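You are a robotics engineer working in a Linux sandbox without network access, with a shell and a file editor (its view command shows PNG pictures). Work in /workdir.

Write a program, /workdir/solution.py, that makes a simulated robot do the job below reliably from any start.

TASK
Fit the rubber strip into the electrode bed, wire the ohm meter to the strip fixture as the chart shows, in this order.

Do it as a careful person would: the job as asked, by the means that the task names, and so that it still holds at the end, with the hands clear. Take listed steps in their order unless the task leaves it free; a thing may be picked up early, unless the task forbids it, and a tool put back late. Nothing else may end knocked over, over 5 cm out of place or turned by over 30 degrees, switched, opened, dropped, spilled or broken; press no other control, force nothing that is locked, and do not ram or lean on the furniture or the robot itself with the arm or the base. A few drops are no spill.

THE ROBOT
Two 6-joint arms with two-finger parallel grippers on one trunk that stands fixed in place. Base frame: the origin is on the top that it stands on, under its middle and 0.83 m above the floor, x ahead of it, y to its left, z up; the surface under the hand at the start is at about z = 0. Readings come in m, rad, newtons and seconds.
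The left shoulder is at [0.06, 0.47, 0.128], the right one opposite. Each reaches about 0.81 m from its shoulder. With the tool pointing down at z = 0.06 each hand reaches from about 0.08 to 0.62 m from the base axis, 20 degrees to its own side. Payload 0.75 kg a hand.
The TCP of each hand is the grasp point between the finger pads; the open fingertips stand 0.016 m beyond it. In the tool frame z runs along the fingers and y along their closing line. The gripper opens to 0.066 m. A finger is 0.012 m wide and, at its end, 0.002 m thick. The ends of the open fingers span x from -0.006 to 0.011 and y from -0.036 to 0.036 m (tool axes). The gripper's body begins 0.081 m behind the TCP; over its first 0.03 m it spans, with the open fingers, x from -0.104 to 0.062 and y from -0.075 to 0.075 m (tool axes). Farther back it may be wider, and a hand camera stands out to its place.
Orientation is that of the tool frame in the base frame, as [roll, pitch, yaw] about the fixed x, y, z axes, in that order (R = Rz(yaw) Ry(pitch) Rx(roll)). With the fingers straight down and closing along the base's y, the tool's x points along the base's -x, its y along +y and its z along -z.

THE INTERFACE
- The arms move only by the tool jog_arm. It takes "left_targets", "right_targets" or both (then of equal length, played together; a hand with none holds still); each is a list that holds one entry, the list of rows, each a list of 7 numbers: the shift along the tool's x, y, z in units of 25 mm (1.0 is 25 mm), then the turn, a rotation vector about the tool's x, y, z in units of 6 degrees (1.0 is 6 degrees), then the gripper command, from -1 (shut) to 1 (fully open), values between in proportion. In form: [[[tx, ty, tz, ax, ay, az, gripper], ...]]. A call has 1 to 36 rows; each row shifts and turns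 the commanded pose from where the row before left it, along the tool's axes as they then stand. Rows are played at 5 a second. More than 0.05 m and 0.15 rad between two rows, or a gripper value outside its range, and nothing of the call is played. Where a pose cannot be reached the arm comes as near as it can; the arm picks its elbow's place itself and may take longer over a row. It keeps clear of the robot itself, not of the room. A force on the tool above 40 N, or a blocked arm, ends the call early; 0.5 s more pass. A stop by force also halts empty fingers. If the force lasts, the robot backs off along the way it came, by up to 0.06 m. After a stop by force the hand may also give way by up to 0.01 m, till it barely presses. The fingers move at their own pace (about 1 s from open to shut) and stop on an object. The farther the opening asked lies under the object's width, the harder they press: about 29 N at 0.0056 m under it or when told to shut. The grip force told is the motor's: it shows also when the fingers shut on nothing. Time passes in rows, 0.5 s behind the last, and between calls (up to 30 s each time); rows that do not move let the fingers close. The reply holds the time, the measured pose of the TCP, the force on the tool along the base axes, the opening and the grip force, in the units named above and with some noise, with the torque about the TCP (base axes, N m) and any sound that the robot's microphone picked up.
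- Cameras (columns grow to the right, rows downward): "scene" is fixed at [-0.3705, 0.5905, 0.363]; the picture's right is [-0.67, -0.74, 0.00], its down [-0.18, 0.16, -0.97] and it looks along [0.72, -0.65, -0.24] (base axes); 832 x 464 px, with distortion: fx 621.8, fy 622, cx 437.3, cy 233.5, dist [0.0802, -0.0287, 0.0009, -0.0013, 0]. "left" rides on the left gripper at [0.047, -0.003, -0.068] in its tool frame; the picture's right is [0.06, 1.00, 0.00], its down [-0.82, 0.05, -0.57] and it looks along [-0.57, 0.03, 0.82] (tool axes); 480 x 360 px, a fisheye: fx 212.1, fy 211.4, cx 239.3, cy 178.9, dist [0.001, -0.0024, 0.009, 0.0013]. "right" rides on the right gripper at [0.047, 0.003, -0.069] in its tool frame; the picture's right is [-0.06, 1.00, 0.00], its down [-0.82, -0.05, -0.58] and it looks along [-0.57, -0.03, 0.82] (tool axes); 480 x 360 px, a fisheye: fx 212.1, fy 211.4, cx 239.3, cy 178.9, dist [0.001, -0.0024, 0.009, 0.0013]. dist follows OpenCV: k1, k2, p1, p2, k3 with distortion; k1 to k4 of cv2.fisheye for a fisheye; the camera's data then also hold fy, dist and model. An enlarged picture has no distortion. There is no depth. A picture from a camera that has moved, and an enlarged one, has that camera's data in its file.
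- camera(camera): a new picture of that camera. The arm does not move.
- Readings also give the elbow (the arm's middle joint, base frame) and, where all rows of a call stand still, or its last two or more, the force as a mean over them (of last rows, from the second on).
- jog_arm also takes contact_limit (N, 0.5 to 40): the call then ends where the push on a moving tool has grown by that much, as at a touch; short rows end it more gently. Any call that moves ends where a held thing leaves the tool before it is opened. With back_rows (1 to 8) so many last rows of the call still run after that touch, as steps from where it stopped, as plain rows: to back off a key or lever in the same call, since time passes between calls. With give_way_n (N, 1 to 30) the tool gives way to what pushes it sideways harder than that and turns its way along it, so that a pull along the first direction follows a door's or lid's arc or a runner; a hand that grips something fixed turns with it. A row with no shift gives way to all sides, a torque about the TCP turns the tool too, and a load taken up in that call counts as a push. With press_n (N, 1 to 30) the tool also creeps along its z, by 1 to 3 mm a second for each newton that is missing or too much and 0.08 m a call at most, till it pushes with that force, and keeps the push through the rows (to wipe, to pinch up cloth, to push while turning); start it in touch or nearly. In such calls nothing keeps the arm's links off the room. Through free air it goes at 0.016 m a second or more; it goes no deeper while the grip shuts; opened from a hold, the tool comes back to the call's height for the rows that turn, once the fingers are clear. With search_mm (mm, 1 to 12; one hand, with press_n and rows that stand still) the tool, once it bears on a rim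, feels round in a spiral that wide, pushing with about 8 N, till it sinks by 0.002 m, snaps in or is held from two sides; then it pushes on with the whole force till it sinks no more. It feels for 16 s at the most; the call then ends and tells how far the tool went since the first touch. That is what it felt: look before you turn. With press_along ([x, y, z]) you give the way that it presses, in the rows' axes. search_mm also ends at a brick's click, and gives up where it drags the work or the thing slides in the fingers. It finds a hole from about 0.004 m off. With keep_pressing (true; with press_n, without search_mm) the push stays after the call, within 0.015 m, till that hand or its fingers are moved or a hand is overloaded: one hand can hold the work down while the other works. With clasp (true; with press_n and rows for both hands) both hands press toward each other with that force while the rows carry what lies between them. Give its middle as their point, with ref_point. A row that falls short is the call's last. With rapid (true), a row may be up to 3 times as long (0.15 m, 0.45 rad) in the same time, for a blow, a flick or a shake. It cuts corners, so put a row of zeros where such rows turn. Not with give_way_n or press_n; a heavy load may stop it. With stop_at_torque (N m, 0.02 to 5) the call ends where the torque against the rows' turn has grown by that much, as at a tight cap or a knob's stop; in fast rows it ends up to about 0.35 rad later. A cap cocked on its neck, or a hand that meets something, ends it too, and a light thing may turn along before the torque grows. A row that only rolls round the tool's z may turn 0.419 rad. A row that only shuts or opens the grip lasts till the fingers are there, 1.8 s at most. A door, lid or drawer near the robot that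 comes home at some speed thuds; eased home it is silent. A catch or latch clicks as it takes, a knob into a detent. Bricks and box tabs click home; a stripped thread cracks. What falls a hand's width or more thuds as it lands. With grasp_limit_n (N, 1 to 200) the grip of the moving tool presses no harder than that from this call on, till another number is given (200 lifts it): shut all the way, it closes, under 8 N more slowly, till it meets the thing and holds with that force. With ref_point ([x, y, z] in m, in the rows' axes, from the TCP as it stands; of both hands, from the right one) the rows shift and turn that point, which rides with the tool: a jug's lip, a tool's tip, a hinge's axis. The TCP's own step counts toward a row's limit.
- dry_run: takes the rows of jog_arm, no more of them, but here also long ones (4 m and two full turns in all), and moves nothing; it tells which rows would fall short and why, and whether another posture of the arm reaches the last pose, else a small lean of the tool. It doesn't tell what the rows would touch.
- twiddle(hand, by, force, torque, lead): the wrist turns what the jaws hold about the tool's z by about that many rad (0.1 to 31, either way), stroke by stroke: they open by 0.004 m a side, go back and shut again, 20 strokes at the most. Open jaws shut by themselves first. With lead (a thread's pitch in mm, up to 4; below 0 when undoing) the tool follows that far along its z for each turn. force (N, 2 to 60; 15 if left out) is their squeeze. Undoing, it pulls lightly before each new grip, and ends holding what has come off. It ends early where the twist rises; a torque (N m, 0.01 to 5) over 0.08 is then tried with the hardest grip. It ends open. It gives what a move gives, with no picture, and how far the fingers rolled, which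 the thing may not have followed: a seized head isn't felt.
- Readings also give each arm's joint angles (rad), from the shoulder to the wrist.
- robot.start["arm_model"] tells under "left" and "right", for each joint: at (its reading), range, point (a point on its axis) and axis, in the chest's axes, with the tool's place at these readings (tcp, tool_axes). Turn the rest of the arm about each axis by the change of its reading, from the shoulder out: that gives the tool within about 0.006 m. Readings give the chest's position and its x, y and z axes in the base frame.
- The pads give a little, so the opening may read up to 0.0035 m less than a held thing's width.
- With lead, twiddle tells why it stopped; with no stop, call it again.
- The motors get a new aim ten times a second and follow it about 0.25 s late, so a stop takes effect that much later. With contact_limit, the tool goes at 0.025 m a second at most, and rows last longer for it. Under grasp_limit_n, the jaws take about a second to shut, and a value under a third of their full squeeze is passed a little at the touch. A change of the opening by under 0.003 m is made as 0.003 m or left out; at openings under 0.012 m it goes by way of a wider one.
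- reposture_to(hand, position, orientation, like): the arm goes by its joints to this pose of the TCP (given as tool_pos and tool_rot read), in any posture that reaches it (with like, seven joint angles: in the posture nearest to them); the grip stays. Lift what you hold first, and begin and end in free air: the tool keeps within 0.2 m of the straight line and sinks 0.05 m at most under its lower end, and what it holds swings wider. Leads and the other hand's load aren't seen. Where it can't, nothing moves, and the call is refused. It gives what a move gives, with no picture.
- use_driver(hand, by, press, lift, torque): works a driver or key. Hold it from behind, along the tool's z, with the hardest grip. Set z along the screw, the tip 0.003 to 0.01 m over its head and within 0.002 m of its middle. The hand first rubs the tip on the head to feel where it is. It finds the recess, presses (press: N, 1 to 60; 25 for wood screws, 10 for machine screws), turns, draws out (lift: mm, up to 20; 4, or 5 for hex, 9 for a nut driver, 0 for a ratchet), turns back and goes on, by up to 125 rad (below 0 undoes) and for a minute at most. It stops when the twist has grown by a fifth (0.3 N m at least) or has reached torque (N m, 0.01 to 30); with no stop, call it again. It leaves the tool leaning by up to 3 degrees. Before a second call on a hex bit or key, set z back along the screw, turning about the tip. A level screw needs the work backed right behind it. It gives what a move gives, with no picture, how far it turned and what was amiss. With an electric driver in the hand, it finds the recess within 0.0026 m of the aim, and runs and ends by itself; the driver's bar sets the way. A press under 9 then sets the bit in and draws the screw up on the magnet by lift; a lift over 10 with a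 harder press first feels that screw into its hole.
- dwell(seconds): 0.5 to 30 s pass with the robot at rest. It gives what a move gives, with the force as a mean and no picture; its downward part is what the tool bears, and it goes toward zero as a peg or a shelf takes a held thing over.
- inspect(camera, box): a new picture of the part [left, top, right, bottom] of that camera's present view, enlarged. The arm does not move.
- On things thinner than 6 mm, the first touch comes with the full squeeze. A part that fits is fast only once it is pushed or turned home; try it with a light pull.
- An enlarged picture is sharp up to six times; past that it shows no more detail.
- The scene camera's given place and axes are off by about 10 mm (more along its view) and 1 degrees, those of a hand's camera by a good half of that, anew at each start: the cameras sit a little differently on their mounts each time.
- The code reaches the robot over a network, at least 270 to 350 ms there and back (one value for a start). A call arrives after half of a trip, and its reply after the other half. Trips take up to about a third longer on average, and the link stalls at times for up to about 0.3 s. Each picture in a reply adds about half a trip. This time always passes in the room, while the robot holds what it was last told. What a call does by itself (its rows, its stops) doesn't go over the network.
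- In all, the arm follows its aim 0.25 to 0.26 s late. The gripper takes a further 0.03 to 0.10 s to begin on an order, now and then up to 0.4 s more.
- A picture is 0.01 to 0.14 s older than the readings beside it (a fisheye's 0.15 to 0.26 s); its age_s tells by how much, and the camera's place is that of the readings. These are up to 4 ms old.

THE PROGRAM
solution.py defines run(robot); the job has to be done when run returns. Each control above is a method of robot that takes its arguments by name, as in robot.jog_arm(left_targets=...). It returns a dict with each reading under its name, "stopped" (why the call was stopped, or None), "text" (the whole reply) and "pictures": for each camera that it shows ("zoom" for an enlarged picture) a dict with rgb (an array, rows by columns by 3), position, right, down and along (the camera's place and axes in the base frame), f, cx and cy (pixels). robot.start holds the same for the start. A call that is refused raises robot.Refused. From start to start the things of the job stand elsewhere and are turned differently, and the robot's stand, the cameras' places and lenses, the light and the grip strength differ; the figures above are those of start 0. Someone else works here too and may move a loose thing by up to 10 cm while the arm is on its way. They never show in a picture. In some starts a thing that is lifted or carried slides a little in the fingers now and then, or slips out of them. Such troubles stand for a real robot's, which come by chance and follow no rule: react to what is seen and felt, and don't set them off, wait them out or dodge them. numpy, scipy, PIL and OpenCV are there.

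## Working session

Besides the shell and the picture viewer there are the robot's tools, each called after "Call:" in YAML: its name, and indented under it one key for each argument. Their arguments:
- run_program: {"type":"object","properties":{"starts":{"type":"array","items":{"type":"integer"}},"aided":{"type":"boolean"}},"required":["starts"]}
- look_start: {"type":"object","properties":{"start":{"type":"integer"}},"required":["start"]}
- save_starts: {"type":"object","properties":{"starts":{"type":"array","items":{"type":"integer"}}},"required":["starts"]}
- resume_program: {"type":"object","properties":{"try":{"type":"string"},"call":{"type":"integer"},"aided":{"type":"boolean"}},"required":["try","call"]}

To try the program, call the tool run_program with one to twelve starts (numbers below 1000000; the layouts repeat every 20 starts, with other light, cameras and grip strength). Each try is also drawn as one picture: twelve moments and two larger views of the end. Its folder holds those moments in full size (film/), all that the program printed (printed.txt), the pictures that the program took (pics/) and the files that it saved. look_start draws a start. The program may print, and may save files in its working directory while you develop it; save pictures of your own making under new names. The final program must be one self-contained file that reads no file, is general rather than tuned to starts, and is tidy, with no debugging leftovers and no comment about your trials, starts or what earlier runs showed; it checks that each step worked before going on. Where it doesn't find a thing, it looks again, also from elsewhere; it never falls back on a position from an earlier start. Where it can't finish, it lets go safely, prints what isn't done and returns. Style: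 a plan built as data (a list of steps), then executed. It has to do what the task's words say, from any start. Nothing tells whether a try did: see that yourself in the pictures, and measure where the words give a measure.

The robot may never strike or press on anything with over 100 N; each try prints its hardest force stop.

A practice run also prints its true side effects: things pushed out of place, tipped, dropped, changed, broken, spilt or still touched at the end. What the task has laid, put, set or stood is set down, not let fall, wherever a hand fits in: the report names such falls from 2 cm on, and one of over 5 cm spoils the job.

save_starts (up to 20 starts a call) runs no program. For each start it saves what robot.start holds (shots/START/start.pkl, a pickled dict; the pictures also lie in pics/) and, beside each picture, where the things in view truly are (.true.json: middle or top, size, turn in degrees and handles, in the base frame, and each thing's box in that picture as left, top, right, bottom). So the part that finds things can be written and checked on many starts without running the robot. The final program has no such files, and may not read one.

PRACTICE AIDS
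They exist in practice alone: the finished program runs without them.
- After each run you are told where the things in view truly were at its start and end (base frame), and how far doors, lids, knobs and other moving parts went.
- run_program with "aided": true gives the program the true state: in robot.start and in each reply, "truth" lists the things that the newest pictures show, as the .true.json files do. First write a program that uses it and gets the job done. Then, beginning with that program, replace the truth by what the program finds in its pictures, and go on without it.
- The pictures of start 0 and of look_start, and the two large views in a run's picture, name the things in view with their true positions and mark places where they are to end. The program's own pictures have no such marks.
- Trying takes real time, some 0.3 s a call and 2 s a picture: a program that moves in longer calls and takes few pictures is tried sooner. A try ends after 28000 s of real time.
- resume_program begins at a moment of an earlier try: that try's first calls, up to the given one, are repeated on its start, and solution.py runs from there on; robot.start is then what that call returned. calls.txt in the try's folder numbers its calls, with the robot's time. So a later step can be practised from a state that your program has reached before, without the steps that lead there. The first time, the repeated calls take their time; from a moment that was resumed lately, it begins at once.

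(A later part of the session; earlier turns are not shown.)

```bash
cd /workdir && cat p3_shapes.py p4_things.py p5_chart.py
```

```text
# ---------------------------------------------------------------- shapes
# A shape is a function from the camera's place, in the thing's frame, to the edge samples seen from there.

# A finger's outline for shut jaws (tool frame): far flank, far and near corner of its end, near flank.
FINGER = np.array([[-9.2, 2.0, -4.9], [-1.7, -0.1, 15.3], [8.5, 0.0, 15.5], [10.7, 8.6, 1.3]]) * MM

# A box's frame lies on the table under the middle of its front; x points into it.
BOX_SIZE = {"fixture": np.array([119.2, 93.9, 56.1]) * MM, "meter": np.array([119.0, 93.9, 92.5]) * MM}
SOCKET_PLACES = np.array([[0, 64 - 32 * k, 30] for k in range(5)]) * MM
SOCKET_RINGS = ((8.5 * MM, 1, 24), (4.25 * MM, -1, 12), (2.4 * MM, 1, 8))
BED = np.array([35.7, 0, 71.4]) * MM  # the middle of the bed, level with the top of its brackets
UPRIGHT = np.array([-Y, -Z, X]).T  # the axes of a picture that is taken along x


def finger_outline(opening, side):
    return (FINGER + Y * opening / 2) * [1, side, 1]


def fingers_shape(opening):
    parts = []
    for side in (1, -1):
        flank, far, near, back = finger_outline(opening, side)
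        parts += [line(far, flank, -side * Y, 1, 16), line(far, near, -side * Y, 1, 10, 0.15),
                  line(near, back, Z + side * Y / 2, 1, 16)]
    return lambda eye: np.vstack(parts)


def bracket_edges():
    parts = []
    for end in (1, -1):
        def at(x, y):
            return BED + np.array([x, end * y, 0]) * MM
        parts += [line(at(-15, 55), at(15, 55), Y, 0, 12), line(at(-11, 51), at(11, 51), -end * Y, -1, 8)]
        for f in (1, -1):
            parts += [line(at(15 * f, 30), at(15 * f, 55), X, 0, 10),
                      line(at(11 * f, 30), at(11 * f, 51), -f * X, -1, 8),
                      line(at(11 * f, 30), at(15 * f, 30), Y, 0, 3, 0.3)]
    return np.vstack(parts)


def box_shape(name, density=1, filled=()):
    depth, half, height = BOX_SIZE[name]
    empty = [place for place in SOCKET_PLACES if not any(np.allclose(place, other) for other in filled)]
    front = [ring(place, radius, sign, count * density) for place in empty for radius, sign, count in SOCKET_RINGS]
    front += [line([0, -half, 0], [0, half, 0], Z, 1, 24 * density)]
    top = [line([0, -half, height], [0, half, height], Z, 0, 16 * density)]
    for s in (1, -1):
        front += [line([0, s * half, 0], [0, s * half, height], -s * Y, 1, 10)]
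        top += [line([0, s * half, height], [depth, s * half, height], Y, 0, 12)]
    if name == "fixture":
        top += [bracket_edges()]

    def shape(eye):
        return np.vstack(top + front if unit(eye - SOCKET_PLACES[2])[0] < -0.25 else top)
    return shape


def socket_shape(place):
    edges = np.vstack([ring(place, radius, sign, 2 * count) for radius, sign, count in SOCKET_RINGS])
    return lambda eye: edges


def whiteness(rgb):
    return rgb.min(-1)


def sockets_template(grain):
    """The row of sockets of either box, as its whiteness looks from straight ahead."""
    y, z = np.meshgrid(np.arange(-54, 55) * grain, np.arange(-9, 10) * grain)
    radius = np.min([np.hypot(y - place[1], z) for place in SOCKET_PLACES], 0)
    dark = (radius < 8.5 * MM) & ((radius > 4.25 * MM) | (radius < 2.4 * MM))
    return blur(1 - dark.astype(np.float32), 1.0)


def find_box(picture, name):
    """Search a whole picture for a box by its row of sockets; gives its pose in the camera's frame, or None."""
    grain = 1.5 * MM
    template = sockets_template(grain)
    origin = picture.eye[:3, 3]
    sight = np.array([0.2, 0, SOCKET_PLACES[2, 2] - origin[2]])
    guesses = []
    for scale in 1.05 ** np.arange(-9, 8):
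        for roll in np.arange(-9, 10, 3) * DEG:
            plane = pose(origin + scale * sight, turn(X * roll) @ UPRIGHT)
            flat, seen = picture.flatten(plane, (0.6, 0.24), grain)
            match = cv2.matchTemplate(blur(whiteness(flat), 0.8) * seen, template, cv2.TM_CCOEFF_NORMED)
            for _ in range(2):
                _, score, _, corner = cv2.minMaxLoc(match)
                match[:, max(0, corner[0] - 90):corner[0] + 90] = 0
                pixel = np.add(corner, np.array(template.shape[::-1]) // 2) - np.array(seen.shape[::-1]) // 2
                T = plane @ pose(np.r_[pixel * grain, 0], UPRIGHT.T) @ pose(-SOCKET_PLACES[2])
                if score > 0.45 and box_kind(picture, T) == name:
                    guesses.append((score, inv(picture.eye) @ T))
    fits = [fit_shape(picture, whiteness(picture.rgb), box_shape(name), T, spread(6, 4))
            for _, T in sorted(guesses, key=lambda guess: -guess[0])[:4]]
    best = max(fits, key=lambda fit: fit.count, default=None)
    return best.T if best and best.share > 0.6 and best.count > 150 else None


def socket_colours(picture, box):
    rims = np.array([ring(place, 6.4 * MM, 0, 12)[:, :3] for place in SOCKET_PLACES])
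    return sample(picture.rgb, picture.project(apply(inv(picture.eye) @ box, rims))).mean(1)


def box_kind(picture, box):
    """The meter's sockets are coloured, the fixture's are grey."""
    colours = socket_colours(picture, box)[:4]
    shares = colours / (colours.sum(1, keepdims=True) + 1)
    return "meter" if shares.std(0).max() > 0.035 else "fixture"


# ---------------------------------------------------------------- loose things

def solid_outline(parts, eye, spacing, hiders=()):
    """Edge samples round convex parts, each a cloud of corners, as seen from eye; the tone falls outward."""
    ahead = unit(parts[0].mean(0) - eye)
    across = unit(np.cross(ahead, Y if abs(ahead[1]) < 0.7 else X))
    axes = np.array([across, np.cross(ahead, across), ahead])

    def flat(points):
        seen = (points - eye) @ axes.T
        return (1000 * seen[:, :2] / seen[:, 2:]).astype(np.float32)

    hulls = [part[cv2.convexHull(flat(part), returnPoints=False)[:, 0]] for part in [*parts, *hiders]]
    rows = []
    for hull in hulls[:len(parts)]:
        loop = np.vstack([hull, hull[:1]])
        way = np.r_[0, np.cumsum(np.linalg.norm(np.diff(flat(loop), axis=0), axis=1))]
        at = np.arange(0, way[-1], 1000 * spacing / np.linalg.norm(hull.mean(0) - eye))
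        k = np.searchsorted(way, at, side="right") - 1
        points = loop[k] + ((at - way[k]) / (way[k + 1] - way[k]))[:, None] * (loop[k + 1] - loop[k])
        tangent = unit(loop[k + 1] - loop[k])
        out = unit(np.cross(tangent, points - eye))
        out *= np.sign((out * (points - hull.mean(0))).sum(1))[:, None]
        others = [flat(other) for other in hulls if other is not hull]
        free = [all(cv2.pointPolygonTest(other, (float(u), float(v)), True) < -3 for other in others)
                for u, v in flat(points)]
        rows.append(np.c_[points, tangent, out, -np.ones(len(k))][free])
    return np.vstack(rows)


def corners(low, high, rounding=0.0):
    signs = np.array(list(product((-1, 1), repeat=3)))
    ball = unit(np.array([v for v in product(range(3), repeat=3) if max(v) == 2], float))
    middle, half = np.add(low, high) / 2, np.subtract(high, low) / 2
    return np.unique((middle + signs[:, None] * (half - rounding + rounding * ball)).reshape(-1, 3), axis=0)


def cone(*ends):
    return np.vstack([ring(X * x, radius, 0, 24)[:, :3] for x, radius in ends])


# A plug's frame lies at the root of its pin; x points along the pin.
PIN = 18 * MM
CORD_LENGTH = 0.42
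PLUG_BODY = corners([-30, -6, -6], [0, 6, 6], 2) * MM
PLUG_RELIEF = cone((-30, 4.5), (-40, 3)) * MM
PLUG_CORD = cone((-40, 2.5), (-60, 3.5)) * MM
PLUG_PIN = cone((0, 2.5), (18, 2.5)) * MM
SOCKET_RIM = cone((-3, 10), (0, 10)) * MM

# For each colour of lead: its hue in degrees, and the mix of red, green and blue that sets it off from grey.
COLOURS = {"red": (0, [1, -0.5, -0.5]), "yellow": (47, [0.5, 0.5, -1]), "green": (135, [-0.5, 1, -0.5]),
           "blue": (220, [-0.5, -0.5, 1]), "black": (None, [-0.5, -0.5, -0.5])}

# A template is a list of (x from, x to, |y| from, |y| to, weight), in mm: the weighted means that make its score.
PLUG_TEMPLATE = [(-27, -3, 3, 5.5, 0.8), (-48, -30, 0, 2, 0.2), (-30, 0, 11, 15, -0.5), (6, 16, 0, 8, -0.6),
                 (-52, -43, 5, 11, -0.4)]
STRIP_TEMPLATE = [(-47, 47, 0, 8, 1.0), (-50, 50, 15, 21, -0.7), (-63, -55, 0, 10, -0.3), (55, 63, 0, 10, -0.3)]

# The strip's frame lies in its middle; x runs along it.
STRIP = corners([-50, -10, -3], [50, 10, 3]) * MM
BRACKETS = [corners([30, -15, -11], [55, 15, 6]) * [end * MM, MM, MM] for end in (1, -1)]


def strip_shape(eye, width):
    return solid_outline([STRIP * [1, width / np.ptp(STRIP[:, 1]), 1]], eye, 1.5 * MM)


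def plug_shape(eye, swell):
    return solid_outline([PLUG_BODY * [1, swell, swell], PLUG_RELIEF], eye, 0.7 * MM, [PLUG_CORD])


def tone_of(picture, colour):
    return picture.rgb @ np.float32(COLOURS[colour][1])


def likeness(rgb, colour, grain):
    """How much each pixel of a flattened picture looks like this colour, from 0 to 1."""
    hue, saturation, value = cv2.split(cv2.cvtColor(rgb, cv2.COLOR_RGB2HSV))
    if colour == "black":
        around = cv2.medianBlur(value.astype(np.uint8), 2 * int(0.03 / grain) + 1) + 1.0
        return np.clip((1 - value / around) / 0.4, 0, 1) * np.clip((0.5 - saturation) / 0.15, 0, 1)
    off = np.abs((hue - COLOURS[colour][0] + 180) % 360 - 180)
    return np.clip((24 - off) / 8, 0, 1) * np.clip((saturation - 0.3) / 0.2, 0, 1) * (value > 30)


def find_flat(picture, colour, template, middle, size, least, grain=1.5 * MM):
    """Things of this colour and outline that lie level round a place: (score, pose), the best first."""
    flat, seen = picture.flatten(pose(middle), size, grain)
    like = np.where(seen, likeness(flat, colour, grain), 0.25).astype(np.float32)
    half = int(np.abs(np.array(template)[:, :4]).max() * MM / grain) + 3
    u, v = np.meshgrid(*[np.arange(-half, half + 1) * grain / MM] * 2)
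    yaws, scores = np.arange(0, 360, 6) * DEG, []
    for yaw in yaws:
        x, y = u * np.cos(yaw) + v * np.sin(yaw), np.abs(v * np.cos(yaw) - u * np.sin(yaw))
        zones = [np.clip(np.min([x - x0, x1 - x, y - y0 if y0 else y1 - y, y1 - y], 0) + 0.5, 0, 1)
                 for x0, x1, y0, y1, _ in template]
        kernel = sum(zone * row[4] / zone.sum() for zone, row in zip(zones, template))
        scores.append(cv2.filter2D(like, -1, kernel.astype(np.float32), borderType=cv2.BORDER_CONSTANT))
    best, which, found = np.max(scores, 0), np.argmax(scores, 0), []
    while best.max() > least and len(found) < 4:
        _, score, _, peak = cv2.minMaxLoc(best)
        place = np.r_[(peak - np.array(best.shape[::-1]) // 2) * grain, 0] + middle
        found.append((score, level(place, yaws[which[peak[::-1]]])))
        cv2.circle(best, peak, int(0.02 / grain), 0, -1)
    return found


# ---------------------------------------------------------------- the chart

CHART = pose([0.2, 0, 0.17], turn(Y * 15 * DEG))  # roughly its face, in the fixture's frame
CHART_SPAN = apply(CHART, corners([0, -0.15, -0.11], [0, 0.15, 0.11]))


class Mark:
    """A connected patch of print: its middle and size (m; across, down), its mean colour and its glyph."""

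    def __init__(self, flat, ink, patch, grain):
        pixels, weights = np.argwhere(patch)[:, ::-1], ink[patch]
        self.size = (np.ptp(pixels, axis=0) + 1) * grain
        self.middle = ((pixels.min(0) + pixels.max(0)) - np.array(ink.shape[::-1])) / 2 * grain
        self.colour = flat[patch].mean(0)
        centre = np.average(pixels, 0, weights)
        reach = 1.5 * np.sqrt(np.average((pixels - centre) ** 2, 0, weights))
        glyph = sample(ink, centre + reach * np.dstack(np.meshgrid(*[np.linspace(-1, 1, 20)] * 2))).ravel()
        self.glyph = unit(glyph - glyph.mean())


def marks_on(picture, face, size, grain):
    """What is printed on a light, upright face that looks along the -x of a pose."""
    flat, seen = picture.flatten(face @ pose(axes=UPRIGHT), size, grain)
    white = blur(whiteness(flat), 0.7)
    ink = (1 - white / (cv2.dilate(white, np.ones((25, 25))) + 1)) * seen
    _, labels, stats, _ = cv2.connectedComponentsWithStats(np.uint8(ink > 0.27))
    return [Mark(flat, ink, labels == k, grain) for k, area in enumerate(stats[:, 4]) if k and area > 60]


def pair_up(scores):
    """For each row of scores, the column that it has in the best pairing."""
    return linear_sum_assignment(scores, maximize=True)[1]


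def colour_places(samples):
    """For each colour of lead, which of five samples has it."""
    mixes = np.array([mix for _, mix in COLOURS.values()])
    return dict(zip(COLOURS, pair_up(mixes @ np.transpose(samples))))


def chart_rows(picture, fixture):
    """The chart's coloured bars, each with the letter at its right end."""
    marks = marks_on(picture, fixture @ CHART, (0.36, 0.26), 1 * MM)
    bars = [mark for mark in marks if mark.size[0] > max(0.05, 2 * mark.size[1])]
    letters = [mark for mark in marks if 0.018 < mark.size[1] < 0.045 and 0.3 < mark.size[0] / mark.size[1] < 0.8]
    return [(bar, letter) for bar, letter in product(bars, letters)
            if (np.abs(letter.middle - bar.middle - [bar.size[0] / 2 + 0.03, 0]) < [0.025, 0.014]).all()]


def socket_letters(picture, fixture):
    """The letter over each of the fixture's sockets; None for one that can't be seen."""
    faces = [fixture @ pose(place + Z * 0.017) for place in SOCKET_PLACES]
    return [max(marks_on(picture, face, (0.02, 0.016), 0.4 * MM), key=lambda mark: mark.size[1], default=None)
            for face in faces]


def chart_wiring(rows, letters):
    """For each colour of lead, the socket that bears the letter of its row; None unless all five are plain."""
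    if len(rows) < len(letters) or None in letters:
        return None
    scores = np.array([[letter.glyph @ mark.glyph for _, mark in rows] for letter in letters])
    chosen = pair_up(scores)
    own = scores[:, chosen].diagonal()
    losses = own - scores[:, chosen]
    if own.min() < 0.6 or (losses + losses.T + np.eye(len(own))).min() < 0.1:
        return None
    return colour_places([rows[k][0].colour for k in chosen])
```

```bash
cd /workdir && cat p6_arm.py
```

```text
# ---------------------------------------------------------------- arms

JOINTS = [0, 1, 3, 4, 5, 6]  # the readings' third joint is fixed
FULL_OPENING = 0.066


class Chain:
    """An arm's kinematics as its motors know it."""

    def __init__(self, start, side):
        model, chest = start["arm_model"][side], np.array(start["chest position"])
        self.zero = np.array(model["at"])[JOINTS]
        self.low, self.high = np.array(model["range"])[JOINTS].T
        self.points = np.array(model["point"])[JOINTS] + chest
        self.axes = unit(np.array(model["axis"])[JOINTS])
        self.tool = pose(model["tcp"] + chest, squared(np.array(model["tool_axes"]).T))

    def forward(self, joints):
        """The tool's pose, and its Jacobian in the base's axes."""
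        T, points, axes = np.eye(4), [], []
        for point, axis, angle in zip(self.points, self.axes, joints - self.zero):
            points.append(apply(T, point))
            axes.append(T[:3, :3] @ axis)
            R = turn(axis * angle)
            T = T @ pose(point - R @ point, R)
        T = T @ self.tool
        return T, np.c_[np.cross(axes, T[:3, 3] - points), axes].T

    def solve(self, goal, joints):
        for _ in range(60):
            T, jacobian = self.forward(joints)
            miss = np.r_[goal[:3, 3] - T[:3, 3], turn_vector(goal[:3, :3] @ T[:3, :3].T)]
            if np.abs(miss).max() < 1e-5:
                return joints
            step = np.linalg.solve(jacobian.T @ jacobian + 1e-6 * np.eye(6), jacobian.T @ miss)
            joints = joints + step * min(1.0, 0.3 / np.abs(step).max())
        raise Trouble("a pose is out of reach")


def read_pose(reply, side):
    return pose(reply[side + "_tool_pos"], Rotation.from_euler("xyz", reply[side + "_tool_rot"]).as_matrix())


class Arm:
    """One arm. Its poses are true ones: `errors` holds what its readings are off by."""

    # joint offsets, shift of the arm's foot, shift and turn of the camera on its mount
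    ERRORS = np.r_[np.array([1, 0.6, 1, 4, 4, 5]) * DEG, [5 * MM] * 3, [2 * MM] * 3, [0.5 * DEG] * 3]
    LAG = np.array([2.0, 12.0, 5.5, 5.0, 4.0, 2.0]) * 1e-3  # friction holds each joint this far behind its aim
    STIFFNESS = np.array([67.0, 230.0, 270.0, 75.0, 190.0, 7.5])  # N m per rad

    def __init__(self, start, side):
        self.side, self.sign = side, 1 if side == "left" else -1
        self.chain = Chain(start, side)
        self.lens = Picture(start["pictures"][side])
        self.read_mount = inv(read_pose(start, side)) @ self.lens.read_eye
        self.mount = self.read_mount
        self.errors = np.zeros(len(self.ERRORS))
        self.note(start)
        self.home, self.aim, self.grip = self.joints, read_pose(start, side), 1.0
        self.slack = np.zeros(6)  # the aim that would leave each joint just where it is, less its reading

    def note(self, reply):
        joints = np.array(reply[self.side + "_joint angles"])[JOINTS]
        T, jacobian = self.chain.forward(joints)
        self.joints = joints + np.linalg.pinv(jacobian[:3]) @ (reply[self.side + "_tool_pos"] - T[:3, 3])
        self.opening = reply[self.side + "_opening"]
        self.force = np.array(reply[self.side + "_contact_force"])

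    def eye_at(self, joints, errors):
        flange = shifted(self.chain.forward(joints + errors[:6])[0], errors[6:9])
        return flange @ self.mount @ step_pose(errors[9:])

    def tool_at(self, joints):
        return self.eye_at(joints, self.errors) @ inv(self.mount)

    @property
    def tool(self):
        return self.tool_at(self.joints)

    def joints_for(self, tool, seed):
        flange = tool @ self.mount @ inv(step_pose(self.errors[9:])) @ inv(self.mount)
        return self.chain.solve(shifted(flange, -self.errors[6:9]), seed + self.errors[:6]) - self.errors[:6]

    def set_opening(self, opening):
        self.grip = float(np.clip(2 * opening / FULL_OPENING - 1, -1, 1))

    def posture(self, tool):
        """The joints for a pose, with the wrist's roll within half a turn."""
        joints = self.joints_for(tool, self.home)
        return np.r_[joints[:5], wrap(joints[5])]

    def reaches(self, tool):
        """Whether the arm gets to this pose, and somewhat above and beyond it."""
        beyond = shifted(tool, 0.025 * unit((tool[:3, 3] - self.chain.points[0]) * [1, 1, 0]) + 0.04 * Z)
        try:
            joints, _ = self.posture(tool), self.posture(beyond)
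        except Trouble:
            return False
        return min((joints - self.chain.low).min(), (self.chain.high - joints).min()) > 2 * DEG

    def rows_for(self, start, goal, pace):
        swing = np.linalg.norm(step_between(start, goal)[3:])
        if swing > 1.0:
            swing = max(swing, np.abs(self.posture(goal) - self.posture(start)).max())
        return int(max(np.linalg.norm(goal[:3, 3] - start[:3, 3]) / pace, swing / min(0.11, 6 * pace))) + 1

    def route(self, goals, counts):
        """The joints, row by row, along straight lines through these poses. Wide turns go the wrist's way round."""
        path, T = [self.joints], self.tool
        for goal, count in zip(goals, counts):
            swing, first = turn_vector(T[:3, :3].T @ goal[:3, :3]), path[-1]
            wide = np.linalg.norm(swing) > 2.0
            last = self.posture(goal) if wide else None
            for share in np.arange(1, count + 1) / count:
                axes = self.tool_at(first + share * (last - first))[:3, :3] if wide else T[:3, :3] @ turn(share * swing)
                path.append(self.joints_for(pose(T[:3, 3] + share * (goal - T)[:3, 3], axes), path[-1]))
            T = goal

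    def aims_for(self, path):
        """What to ask of the motors so that, in spite of friction, the joints follow a path."""
        aims, lead = [], np.zeros(6)
        for before, joints in zip(path, path[1:]):
            moving = np.abs(joints - before) > 4e-4
            lead = np.where(moving, np.sign(joints - before), lead)
            aims.append(joints + self.slack + lead * self.LAG)
        return aims

    def run_up(self, start, near, end):
        """Aims that draw back to one pose and pass through the next two with every joint sliding one way.

        Friction then errs in the same way each time. Also gives the joints that are meant at the end.
        """
        start, near, end = (self.joints_for(T, self.joints) for T in (start, near, end))
        way = np.sign(end - start)
        start = near - way * np.maximum(np.abs(near - start), 0.004)
        lead = self.slack + way * self.LAG
        back = self.slack - way * self.LAG
        forth = [*np.linspace(start, near, 4), *np.linspace(near, end, 3)[1:], end]
        return [start + back] * 2 + [joints + lead for joints in forth], end

    def strain(self, point, force):
        """How far each joint's aim has to lead for the hand to press with this force at that point."""
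        _, jacobian = self.chain.forward(self.joints + self.errors[:6])
        return jacobian.T @ np.r_[force, np.cross(point - self.tool[:3, 3], force)] / self.STIFFNESS

    def rows_to(self, aims, rapid=False):
        rows = []
        for joints in np.clip(aims, self.chain.low + 0.5 * DEG, self.chain.high - 0.5 * DEG):
            step = step_between(self.aim, self.chain.forward(joints)[0])
            length = max(np.linalg.norm(step[:3]) / 0.048, np.linalg.norm(step[3:]) / 0.145)
            count = int(length / (3 if rapid else 1)) + 1
            start = self.aim
            for k in range(1, count + 1):
                part = step_between(self.aim, start @ step_pose(step * k / count))
                rows.append([*map(float, part[:3] / 0.025), *map(float, part[3:] / (6 * DEG)), self.grip])
                self.aim = self.aim @ step_pose(part)
        return rows

    def still_rows(self, count):
        return [[0.0] * 6 + [self.grip]] * count

    def learn_slack(self, path):
        """Update the slack from where a free move along this path came to rest."""
        behind = self.chain.solve(self.aim, self.joints) - self.joints
        moved, last = self.joints - path[0], path[-1] - path[max(0, len(path) - 3)]
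        sliding = (np.abs(moved) > 1.5e-3) & (np.abs(last) > 4e-4)
        gain = np.clip(0.4 + np.abs(path[-1] - path[0]).max() * 3, 0.4, 1.0)
        slid, stuck = behind - np.sign(last) * self.LAG, np.clip(self.slack, behind - self.LAG, behind + self.LAG)
        self.slack = self.slack + np.where(sliding, gain * (slid - self.slack), 0.7 * (stuck - self.slack))

    def veil(self):
        """For each finger, three planes through the camera that bound its outline."""
        planes = []
        for side in (1, -1):
            outline = apply(inv(self.mount), finger_outline(self.opening, side))
            normals = unit(np.cross(outline[:-1], outline[1:]))
            within = outline[[0, 3]].mean(0)
            planes.append(-normals * np.sign(normals @ within)[:, None])
        return planes


class Rig:
    """Both arms, their cameras, and what is known of the arms' errors and of the boxes' places."""

    VIEW_NOISE = spread(0.7, 0.25)  # what the error model leaves unexplained in a camera's pose

    def __init__(self, robot):
        self.robot = robot
        self.left, self.right = self.arms = [Arm(robot.start, side) for side in ("left", "right")]
        self.boxes = {"fixture": np.zeros(4), "meter": np.zeros(4)}  # x, y, z, yaw
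        self.snaps = 0  # how often a plug has been heard to snap in
        box_spread = [0, 0, 0.3 * MM, 0]
        self.cov = np.diag(np.r_[Arm.ERRORS, Arm.ERRORS, box_spread, box_spread] ** 2)

    # ---- moving

    def note(self, reply):
        for arm in self.arms:
            arm.note(reply)
        self.snaps += "snap" in str(reply.get("heard"))
        return reply

    def play(self, rows, may_stop=False, **options):
        """Play rows, given per arm, in as few calls as they fit in."""
        length = max(map(len, rows.values()))
        rows = {arm: own + arm.still_rows(length - len(own)) for arm, own in rows.items()}
        for first in range(0, length, 36):
            targets = {arm.side + "_targets": [own[first:first + 36]] for arm, own in rows.items()}
            reply = self.note(self.robot.jog_arm(**targets, **options))
            if reply["stopped"]:
                for arm in self.arms:
                    arm.aim = read_pose(reply, arm.side)
                if may_stop:
                    return
                raise Trouble(reply["stopped"])
            if "out of reach" in reply["text"]:
                self.note(self.robot.dwell(seconds=0.5))
                for arm in rows:
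                    arm.aim = arm.chain.forward(arm.joints + arm.slack)[0]
                raise Trouble("a move has fallen short")

    def move(self, goals, pace=0.03, rest=2):
        """Move arms in step, each through as many poses; pace is the longest way in a row."""
        counts = np.max([[arm.rows_for(*leg, pace) for leg in zip([arm.tool, *poses], poses)]
                         for arm, poses in goals.items()], 0)
        paths = {arm: arm.route(poses, counts) for arm, poses in goals.items()}
        self.play({arm: arm.rows_to(arm.aims_for(path)) + arm.still_rows(rest) for arm, path in paths.items()})
        for arm, path in paths.items():
            arm.learn_slack(path)

    def run_up(self, goals, learn=0.0):
        """Each arm runs up through its three poses; learn is the share of the miss that goes into its slack."""
        plans = {arm: arm.run_up(*poses) for arm, poses in goals.items()}
        self.play({arm: arm.rows_to(aims) for arm, (aims, _) in plans.items()})
        for arm, (_, end) in plans.items():
            arm.slack = arm.slack + learn * (end - arm.joints)

    def ease(self, arms):
        """Let these arms stop pushing."""
        self.play({arm: arm.rows_to([arm.joints + arm.slack]) + arm.still_rows(1) for arm in arms})

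    def set_jaws(self, openings):
        for arm, opening in openings.items():
            arm.set_opening(opening)
        self.play({arm: arm.still_rows(4) for arm in openings})

    # ---- looking

    def look(self, arm, points=None, margin=8):
        """A picture from this hand; enlarged on these points if any are given."""
        if points is None:
            data = self.robot.camera(camera=arm.side)["pictures"][arm.side]
        else:
            uv = arm.lens.project(apply(inv(arm.tool @ arm.mount), points))
            size = np.array([arm.lens.width, arm.lens.height])
            half = np.clip(np.ptp(uv, axis=0).max() / 2 + margin, 40, 150)
            middle = np.clip((uv.min(0) + uv.max(0)) / 2, half, size - half)
            box = [int(v) for v in np.r_[middle - half, middle + half]]
            data = self.robot.inspect(camera=arm.side, box=box)["pictures"]["zoom"]
        picture = Picture(data)
        picture.joints = arm.chain.solve(picture.read_eye @ inv(arm.read_mount), arm.joints)
        picture.eye = arm.eye_at(picture.joints, arm.errors)
        picture.veil = arm.veil()
        return picture

    def box(self, name):
        return level(self.boxes[name][:3], self.boxes[name][3])

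    def expect_box(self, arm, picture, name):
        """Where a box should lie in the camera's frame, and how that depends on all that is estimated."""
        def seen(errors, box):
            return inv(arm.eye_at(picture.joints, errors)) @ level(box[:3], box[3])
        count, box = len(Arm.ERRORS), self.boxes[name]
        T, jacobian = seen(arm.errors, box), np.zeros((6, len(self.cov)))
        for k, nudge in enumerate(1e-5 * np.eye(count)):
            jacobian[:, self.arms.index(arm) * count + k] = step_between(T, seen(arm.errors + nudge, box)) / 1e-5
        for k, nudge in enumerate(1e-5 * np.eye(4)):
            column = 2 * count + 4 * list(self.boxes).index(name) + k
            jacobian[:, column] = step_between(T, seen(arm.errors, box + nudge)) / 1e-5
        return T, jacobian, jacobian @ self.cov @ jacobian.T + self.VIEW_NOISE

    def correct(self, picture, arm, step, jacobian, cov, remaining):
        """A Kalman update from a fit that moved an expected pose by step and left that covariance."""
        gain = self.cov @ jacobian.T @ np.linalg.inv(cov)
        change = gain @ step
        self.cov = self.cov - gain @ (cov - remaining) @ gain.T
        count = len(Arm.ERRORS)
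        for k, each in enumerate(self.arms):
            each.errors = each.errors + change[k * count:(k + 1) * count]
        for k, name in enumerate(self.boxes):
            self.boxes[name] = self.boxes[name] + change[2 * count + 4 * k:][:4]
        picture.eye = arm.eye_at(picture.joints, arm.errors)

    def doubt(self, name, shift_mm, turn_deg):
        """Allow for a box having moved."""
        first = 2 * len(Arm.ERRORS) + 4 * list(self.boxes).index(name)
        self.cov[first:first + 4, first:first + 4] += np.diag([shift_mm * MM, shift_mm * MM, 0, turn_deg * DEG]) ** 2

    def first_sight(self, arm, picture, name, T):
        """Take in a box that was found, at T in the camera's frame, with nothing to go by."""
        found = picture.eye @ T
        self.boxes[name] = np.r_[found[:2, 3], 0, yaw_of(found)]
        self.doubt(name, 100, 20)
        expected, jacobian, cov = self.expect_box(arm, picture, name)
        remaining = np.linalg.inv(np.linalg.inv(cov) + np.linalg.inv(spread(2, 1)))
        step = remaining @ np.linalg.solve(spread(2, 1), step_between(expected, T))
        self.correct(picture, arm, step, jacobian, cov, remaining)

    def sight(self, arm, picture, name, shape=None, least_share=0.5):
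        """Fit a known box in a picture and learn from it; gives its pose as this picture shows it, or None."""
        expected, jacobian, cov = self.expect_box(arm, picture, name)
        fit = fit_shape(picture, whiteness(picture.rgb), shape or box_shape(name), expected, cov)
        if fit.share < least_share or fit.count < 25:
            return None
        self.correct(picture, arm, step_between(expected, fit.T), jacobian, cov, fit.cov)
        return picture.eye @ fit.T

    def find_fingers(self, arm):
        """Measure where the camera sits relative to the fingers."""
        outline = np.vstack([finger_outline(arm.opening, side) for side in (1, -1)])
        picture = self.look(arm, apply(arm.tool, outline), margin=22)
        picture.veil = []
        fit = fit_shape(picture, picture.rgb.mean(-1), fingers_shape(arm.opening), inv(arm.read_mount),
                        spread(5, 0.6))
        if fit.share > 0.75:
            arm.mount = inv(fit.T)
        return fit.share > 0.75
```

```bash
cd /workdir && sed -n 1,400p p7_job.py
```

```text
# ---------------------------------------------------------------- the things of the job

FINGERTIP = FINGER[1:3] * [1, 0, 1]
PADS_GIVE = 1.1 * MM  # the opening reads this much under a held thing's width

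# Points on the underside of a hand (tool frame): rail, knuckles, camera, fingers.
HAND = np.array([*product(range(-35, 41, 25), range(-75, 76, 5), [-79]), *product([-28, 0, 28], [-41, 41], [-50]),
                 *product([40, 62], [-10, 10], [-62]),
                 *[(x, side * (19 - 0.4 * z), z) for x, side, z in product([-2, 9], [1, -1], range(-15, 16, 6))]]) * MM


class Thing:
    """A loose thing, the arm that handles it, and its `seat`: its pose on its box when it is home.

    `place` is where it was last seen, `rest` where it was taken from, `held` its pose in the hand. It is
    `placed` from being brought to its seat on, `fast` once it has snapped in, and `home` once that has been
    checked in a picture. Each new try at taking it uses the next of its APPROACHES: how wide the fingers
    open, and how far along it they come down before they slide to their place.
    """

    def __init__(self, name, arm, colour, box, seat=None):
        self.name, self.arm, self.colour, self.box, self.seat = name, arm, colour, box, seat
        self.place = self.rest = self.held = None
        self.placed = self.fast = self.home = False
        self.approaches = cycle(self.APPROACHES)

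    @property
    def carried(self):
        return self.arm.tool @ self.held

    @property
    def gripped(self):
        return self.arm.opening > self.WIDTH / 2

    def hand_for(self, T):
        """The hand's pose that brings the held thing to T."""
        return T @ inv(self.held)

    def bodies(self, T):
        return [apply(T, part) for part in self.PARTS]

    def fit(self, picture, guesses):
        """Its best fit, in the base frame, near one of some (pose, covariance); None if its outline isn't there."""
        tone, best = tone_of(picture, self.colour), None
        least_share, least_count = (self.LEAST_SHARE, 80) if self.held is None and not self.placed else (0.65, 25)
        for expected, cov in guesses:
            fit = fit_shape(picture, tone, self.shape, inv(picture.eye) @ expected, cov)
            if fit.count > least_count and fit.share > (best.share + 0.03 if best else least_share):
                best = fit
            if best and best.share > 0.9:
                break
        return best and Fit(picture.eye @ best.T, best.cov, best.share, best.count)

    def fit_in(self, picture, seat):
        """Its fit in its seat, leaving out what hides it there or can't be told from it."""
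        rest = picture.hiding([apply(seat, cover) for cover in self.COVERS])
        near, far = (seat, self.SEATED), (seat, 9 * self.SEATED)
        return self.home and self.fit(rest, [near]) or self.fit(rest, [near, far])


class Strip(Thing):
    WIDTH, HEIGHTS, LEAST_SHARE = 0.020, (0.019, 0.004, 0.065), 0.86
    APPROACHES = [(0.038, 0), (0.030, 0)]
    PARTS, COVERS, TEMPLATE = [STRIP], BRACKETS, STRIP_TEMPLATE
    SPAN = corners([-56, -16, -3], [56, 16, 3]) * MM
    LYING, SEATED = spread([8, 4, 6], [4, 3, 5]), spread([2, 0.7, 2], [1, 2, 0.7])

    def __init__(self, arm):
        super().__init__("strip", arm, "black", "fixture", level(BED - Z * 4 * MM, 90 * DEG))

    def shape(self, eye):
        """The rubber is narrower in a grip."""
        return strip_shape(eye, self.WIDTH if self.held is None else self.arm.opening + PADS_GIVE)

    def grasps(self):
        """Poses for the hand that takes it, the best first."""
        middle, yaw = self.place[:3, 3], yaw_of(self.place) % np.pi
        depth = 4 * MM if 0.015 < middle[2] < 0.03 else 1.5 * MM
        for lean, heading in product((0, 8, -8), (yaw, yaw - np.pi)):
            yield hand_pose(middle - Z * depth, heading, 15 * DEG, lean * DEG) @ pose(-FINGERTIP.mean(0))

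    def way_out(self):
        return self.place @ pose(Z * 5 * MM)

    def review(self, picture, seat):
        """Note from a picture whether it is right in its seat; if not, it has to be found anew."""
        fit = self.fit_in(picture, seat)
        self.home = bool(fit) and np.abs(apply(inv(seat) @ fit.T, STRIP) - STRIP).max() < 3 * MM
        self.place = fit.T if self.home else None


class Plug(Thing):
    WIDTH, HEIGHTS, LEAST_SHARE = 0.012, (0.012,), 0.8
    APPROACHES = [(0.022, 0), (0.020, 0.020), (0.024, -0.018), (0.020, 0.042), (0.028, 0)]
    PARTS, COVERS, TEMPLATE = [PLUG_BODY, PLUG_PIN, PLUG_RELIEF, PLUG_CORD], [SOCKET_RIM], PLUG_TEMPLATE
    SPAN = corners([-46, -10, -6], [20, 10, 6]) * MM
    LYING, SEATED = spread([4, 4, 6], [4, 4, 5]), spread([3, 0.7, 0.2], [10, 1, 1.5])

    def __init__(self, arm, colour, box):
        super().__init__(f"{colour} plug for the {box}", arm, colour, box)

    def shape(self, eye):
        """A bright colour bleeds a little over the outline."""
        return plug_shape(eye, 1.0 if self.colour == "black" else 1.022)

    def grasps(self):
        """Poses for the hand that takes it, the best first."""
        middle, yaw = apply(self.place, [-18 * MM, 0, 0]), yaw_of(self.place)
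        choices = product([0] if self.placed else np.arange(-20, 21, 4), np.arange(-20, 21, 5))
        for skew, lean in sorted(choices, key=lambda choice: np.abs(choice).sum()):
            hand = hand_pose([0, 0, 0], yaw + skew * DEG, 20 * DEG, lean * DEG)
            tips = apply(hand, FINGERTIP)
            if self.placed:
                yield shifted(hand, middle - tips.mean(0) + hand[:3, 2] * 4 * MM)
            else:
                lowest = tips[:, 2].min() - abs(np.sin(lean * DEG)) * self.WIDTH
                yield shifted(hand, middle - np.r_[tips.mean(0)[:2], lowest + 4 * MM])

    def way_out(self):
        """Drawn back, and tail up: so it comes out from under a cord that lies on its pin."""
        return self.place @ pose([PIN - 0.03, 0, 3 * MM], turn(Y * 28 * DEG)) @ pose(-X * PIN)

    def hand_at(self, socket, depth_mm):
        """The hand's pose with the held plug's pin that deep in a socket."""
        return self.hand_for(socket @ pose(X * (depth_mm * MM - PIN)))

    def tip_in(self, socket):
        return apply(inv(socket) @ self.carried, X * PIN)

    def review(self, picture, seat):
        """Note from a picture whether it is still in the socket that it has snapped into."""
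        fit = self.fit_in(picture, seat)
        out = -(inv(seat) @ fit.T)[0, 3] if fit else 3 * MM
        empty = not fit and fit_shape(picture, whiteness(picture.rgb), socket_shape(np.zeros(3)),
                                      inv(picture.eye) @ seat, spread(0.5, 0.2)).share > 0.8
        self.place = None if empty else seat @ pose(-X * out)
        self.home = self.fast and not empty and out < 3.5 * MM


class Push:
    """A held plug's way along a socket's line. Depths are those of the pin's tip, in mm."""

    def __init__(self, rig, plug, socket, way=1):
        self.rig, self.plug, self.arm, self.socket, self.way = rig, plug, plug.arm, socket, way
        rate = (self.joints_at(14) - self.joints_at(4)) / 10
        self.stride = np.clip(8 * MM / (rate ** 2 @ self.arm.STIFFNESS), 2, 5)
        self.lead = self.arm.slack + way * np.sign(rate) * self.arm.LAG
        self.snaps = rig.snaps

    @property
    def depth(self):
        return self.plug.tip_in(self.socket)[0] / MM

    def joints_at(self, depth):
        return self.arm.joints_for(self.plug.hand_at(self.socket, depth), self.arm.joints)

    def stroke(self, stages):
        """Go through some (depth, force), a row each."""
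        strain = self.arm.strain(apply(self.socket, X * 6 * MM), self.way * self.socket[:3, 0])
        aims = [self.joints_at(depth) + self.lead + force * strain for depth, force in stages]
        self.rig.play({self.arm: self.arm.rows_to(aims, rapid=True)}, may_stop=True, rapid=True)

    def creep(self, until, hardest):
        """Move lightly in short strokes, allowing for each miss; gives whether the pin gets that far in line."""
        force, way = 0, self.way
        step = max(3 - self.depth, 1) if way > 0 else self.stride
        while way * (until - self.depth) > 0 and force <= hardest:
            before = self.depth
            self.stroke([(before, force), (before + way * step, force), (before + way * step, force)])
            if way > 0 and np.abs(self.plug.tip_in(self.socket)[1:]).max() > 5 * MM:
                return False
            if self.depth > 3.5:
                self.socket = self.socket @ pose(self.plug.tip_in(self.socket) * [0, 0.5, 0.5])
            self.lead = self.lead + 0.7 * (self.joints_at(self.depth) - self.arm.joints)
            force = force + 3 if way * (self.depth - before) < step / 2 else max(force - 3 * (way < 0), 3)
            step = min(self.stride, way * (until - self.depth) + 1)
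        return way * (until - self.depth) <= 0 and self.plug.gripped

    def jab(self):
        """Drive the plug home in one quick stroke: a slow push would slide the light box instead."""
        self.stroke([(33, 14), (18, 14), (18, 14), (18, 4)])
        self.rig.ease([self.arm])
        self.plug.fast = self.rig.snaps > self.snaps
        self.rig.doubt(self.plug.box, 3, 1)


# ---------------------------------------------------------------- the job

class Job:
    ATTEMPTS = 10  # at each step of the plan

    # Views of a box: place before it (mm, y outward), yaw, tilt, roll.
    FRONT_VIEWS = [([-30, 0, 118], 0, 35, 0), ([-40, 25, 135], -10, 30, 0)]
    BOX_VIEWS = [([-70, 0, 120], 0, 40, 0), ([-70, 90, 130], -40, 35, 0), ([-70, 10, 170], 20, 5, 0),
                 ([-60, 20, 140], 0, 30, -25)]
    CHART_VIEWS = [([-70, 20, 120], 0, 45, 0), ([-70, 50, 130], 10, 45, 0), ([-60, -10, 130], -10, 45, 0)]
    CROSS_VIEW = ([-100, 0, 140], -40, 35, 0)  # toward the other hand's box
    # Places midway between the hands to look for the boxes from.
    BOX_LOOKOUTS = [(0.22, 0.05, 0.2), (0.18, 0.11, 0.22), (0.18, -0.01, 0.22), (0.24, 0.05, 0.16)]
    # Places (x, y outward, z) to look over the table from.
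    LOOKOUTS = [(0.17, 0.22, 0.22), (0.26, 0.26, 0.22), (0.2, 0.1, 0.2), (0.34, 0.2, 0.24), (0.14, 0.14, 0.16)]

    def __init__(self, robot):
        self.rig = rig = Rig(robot)
        self.works_on = {rig.left: "meter", rig.right: "fixture"}
        self.strip = Strip(rig.right)
        self.leads = {colour: [Plug(arm, colour, box) for arm, box in self.works_on.items()] for colour in COLOURS}
        self.plugs = sum(self.leads.values(), [])
        self.things = [self.strip, *self.plugs]
        self.lost = set(self.works_on.values())  # the boxes whose places aren't known
        self.order = list(COLOURS)
        self.due = []  # the groups of things whose turn has come

    def carry_out(self, step, *arguments):
        """Do a step of the plan, starting over after each setback; gives whether it has worked."""
        for attempt in range(self.ATTEMPTS):
            try:
                if attempt:
                    self.recover(doubt_boxes=attempt % 3 == 0)
                step(self, *arguments)
                return True
            except (Trouble, self.rig.robot.Refused) as trouble:
                print("Setback:", trouble)
        return False

    def recover(self, doubt_boxes):
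        """Forget what can't be trusted after a setback, and find any box that is lost."""
        self.take_stock()
        if doubt_boxes:
            self.lost.update(BOX_SIZE)
        if self.lost:
            self.put_down(self.in_hand())
            self.find_boxes()
        for thing in sum(self.due, []):
            if thing.held is None and not thing.placed:
                thing.place = None

    def install(self, things):
        """Bring these things home, after any earlier ones that have come loose."""
        if things not in self.due:
            self.due.append(things)
        while not all(thing.home for thing in sum(self.due, [])):
            left = next(filter(None, ([thing for thing in group if not thing.home] for group in self.due)))
            (self.advance_strip if left[0] is self.strip else self.advance_lead)(left)

    def in_hand(self):
        return [thing for thing in self.things if thing.held is not None]

    def take_stock(self):
        self.rig.note(self.rig.robot.dwell(seconds=1.0))
        for thing in self.in_hand():
            if not thing.gripped:
                thing.held = None
        shut = [arm for arm in self.idle_arms(self.in_hand()) if arm.opening < 0.02]
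        if shut:
            self.rig.set_jaws(dict.fromkeys(shut, 0.026))

    def idle_arms(self, things):
        return [arm for arm in self.rig.arms if all(thing.arm is not arm for thing in things)]

    # ---- the boxes

    def find_boxes(self):
        rig = self.rig
        for x, y, z in self.BOX_LOOKOUTS:
            if not self.lost:
                break
            for arm in rig.arms:
                arm.set_opening(FULL_OPENING)
            rig.move({arm: [raised(arm.tool, 0.14), hand_pose([x, y + 0.13 * arm.sign, z], 0, 42 * DEG)]
                      for arm in rig.arms})
            for arm, name in self.works_on.items():
                if name in self.lost and (arm.mount is not arm.read_mount or rig.find_fingers(arm)):
                    if self.make_out_box(arm, rig.look(arm), name):
                        self.lost.remove(name)
        if self.lost:
            raise Trouble("the " + " and the ".join(self.lost) + " can't be found")

    def make_out_box(self, arm, picture, name):
        """Find a box by its row of sockets or, where plugs fill them, by its outline round where it was."""
        rig, found = self.rig, find_box(picture, name)
        if found is not None:
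            rig.first_sight(arm, picture, name, found)
        elif rig.boxes[name].any():
            rig.doubt(name, 50, 12)
        else:
            return False
        filled = [thing.seat[:3, 3] for thing in self.things if thing.box == name and thing.placed]
        return rig.sight(arm, picture, name, box_shape(name, filled=filled), least_share=0.6) is not None

    def view_pose(self, arm, view):
        place, *angles = view
        yaw, tilt, roll = np.multiply(angles, [arm.sign, 1, arm.sign]) * DEG
        place = np.multiply(place, [1, arm.sign, 1]) * MM
        return self.rig.box(self.works_on[arm]) @ hand_pose(place, yaw, tilt, roll)

    def look_at(self, arm, name):
        depth, half, height = BOX_SIZE[name]
        return self.rig.look(arm, apply(self.rig.box(name), corners([0, -half, 0], [depth / 3, half, height])))

    def look_at_front(self, arm, more=()):
        front = apply(self.rig.box(self.works_on[arm]), corners([-0.04, -0.08, 0.02], [0, 0.08, 0.04]))
        return self.rig.look(arm, np.vstack([front, *more]))

    def calibrate(self):
        """Learn what the arms' readings are off by, from how the boxes look in several postures."""
        rig, names = self.rig, list(self.works_on.values())
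        for view in [*self.BOX_VIEWS, self.CROSS_VIEW]:
            rig.move({arm: [self.view_pose(arm, view)] for arm in rig.arms})
            for arm, name in zip(rig.arms, names[::-1] if view is self.CROSS_VIEW else names):
                if rig.sight(arm, self.look_at(arm, name), name, least_share=0.6) is None:
                    raise self.lose(name)

    def read_chart(self):
        """Give each plug its socket: on the meter that of its colour, on the fixture the one that the chart names."""
        rig = self.rig
        for view in self.CHART_VIEWS:
            self.travel({arm: self.view_pose(arm, view) for arm in rig.arms})
            left, right = (self.look_at_front(arm) for arm in rig.arms)
            meter, fixture = self.sight(rig.left, left), self.sight(rig.right, right)
            rows = chart_rows(rig.look(rig.right, apply(fixture, CHART_SPAN)), fixture)
            sockets = {"meter": colour_places(socket_colours(left, meter)),
                       "fixture": chart_wiring(rows, socket_letters(right, fixture))}
            if sockets["fixture"]:
                for plug in self.plugs:
                    plug.seat = pose(SOCKET_PLACES[sockets[plug.box][plug.colour]])
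                return
        raise Trouble("the chart can't be made out")

    def lose(self, name):
        self.lost.add(name)
        return Trouble(f"the {name} isn't where it was")

    def seat_of(self, thing, box=None):
        return (self.rig.box(thing.box) if box is None else box) @ thing.seat

    def sight(self, arm, picture, shape=None):
        """The pose of this arm's box as a picture shows it past the things that are on it or in the hand."""
        name, hand = self.works_on[arm], picture.eye @ inv(arm.mount)
        bodies = [body for thing in self.things if thing.arm is arm and (thing.placed or thing.held is not None)
                  for body in thing.bodies(self.seat_of(thing) if thing.held is None else hand @ thing.held)]
        rest = picture.hiding(bodies)
        box = self.rig.sight(arm, rest, name, shape)
        if box is None and shape is None:
            self.rig.doubt(name, 8, 3)
            box = self.rig.sight(arm, rest, name)
        if box is None:
            raise self.lose(name)
        picture.eye = rest.eye
        return box

    def review(self, arms):
        """Check that all that is on these arms' boxes is right home; what seems not to be gets a second look."""
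        things = [thing for thing in self.things if thing.arm in arms and thing.placed]
        for view in self.FRONT_VIEWS:
            arms = [arm for arm in arms if any(thing.arm is arm for thing in things)]
            for arm in arms:
                arm.set_opening(FULL_OPENING)
            self.travel({arm: self.view_pose(arm, view) for arm in arms})
            for arm in arms:
                own = [thing for thing in things if thing.arm is arm]
                picture = self.look_at_front(arm, [apply(self.seat_of(thing), thing.SPAN) for thing in own])
                box = self.sight(arm, picture)
                for thing in own:
                    thing.review(picture, self.seat_of(thing, box))
            things = [thing for thing in things if not thing.home]
            if not things:
                return
        for thing in things:
            thing.placed, thing.fast = thing.place is not None, False
        raise Trouble("not right home: " + ", ".join(thing.name for thing in things))

    def room(self, hand):
        """How far a hand in this pose stays from the boxes and the plugs in them."""
        blocks = [(self.rig.box(name), [0, -half, -1], [depth, half, height])
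                  for name, (depth, half, height) in BOX_SIZE.items()]
        blocks += [(self.seat_of(plug), [-0.038, -0.005, -0.005], [0, 0.005, 0.005])
                   for plug in self.plugs if plug.home]
        gaps = []
        for T, low, high in blocks:
            points = apply(inv(T) @ hand, HAND)
            gaps.append(np.linalg.norm(points - np.clip(points, low, high), axis=1).min())
        return min(gaps)

    def travel(self, goals, lowest=0.07):
        """Move hands to these poses, keeping as low as the boxes allow."""
        routes = {}
        for arm, goal in goals.items():
            for height in np.arange(lowest, 0.18, 0.02):
                route = [raised(arm.tool, height), raised(goal, height), goal]
                across = arm.route(route[:2], [3, 10])[3:]
                if min(self.room(arm.tool_at(joints)) for joints in across) > 0.015:
                    break
            routes[arm] = route
        self.rig.move(routes)

    def park(self, arms):
        """Take these hands out of the way."""
        rests = {arm: hand_pose([0.2, 0.34 * arm.sign, 0.22]) for arm in arms}
        rests = {arm: rest for arm, rest in rests.items() if np.linalg.norm((arm.tool - rest)[:3, 3]) > 0.03}
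```

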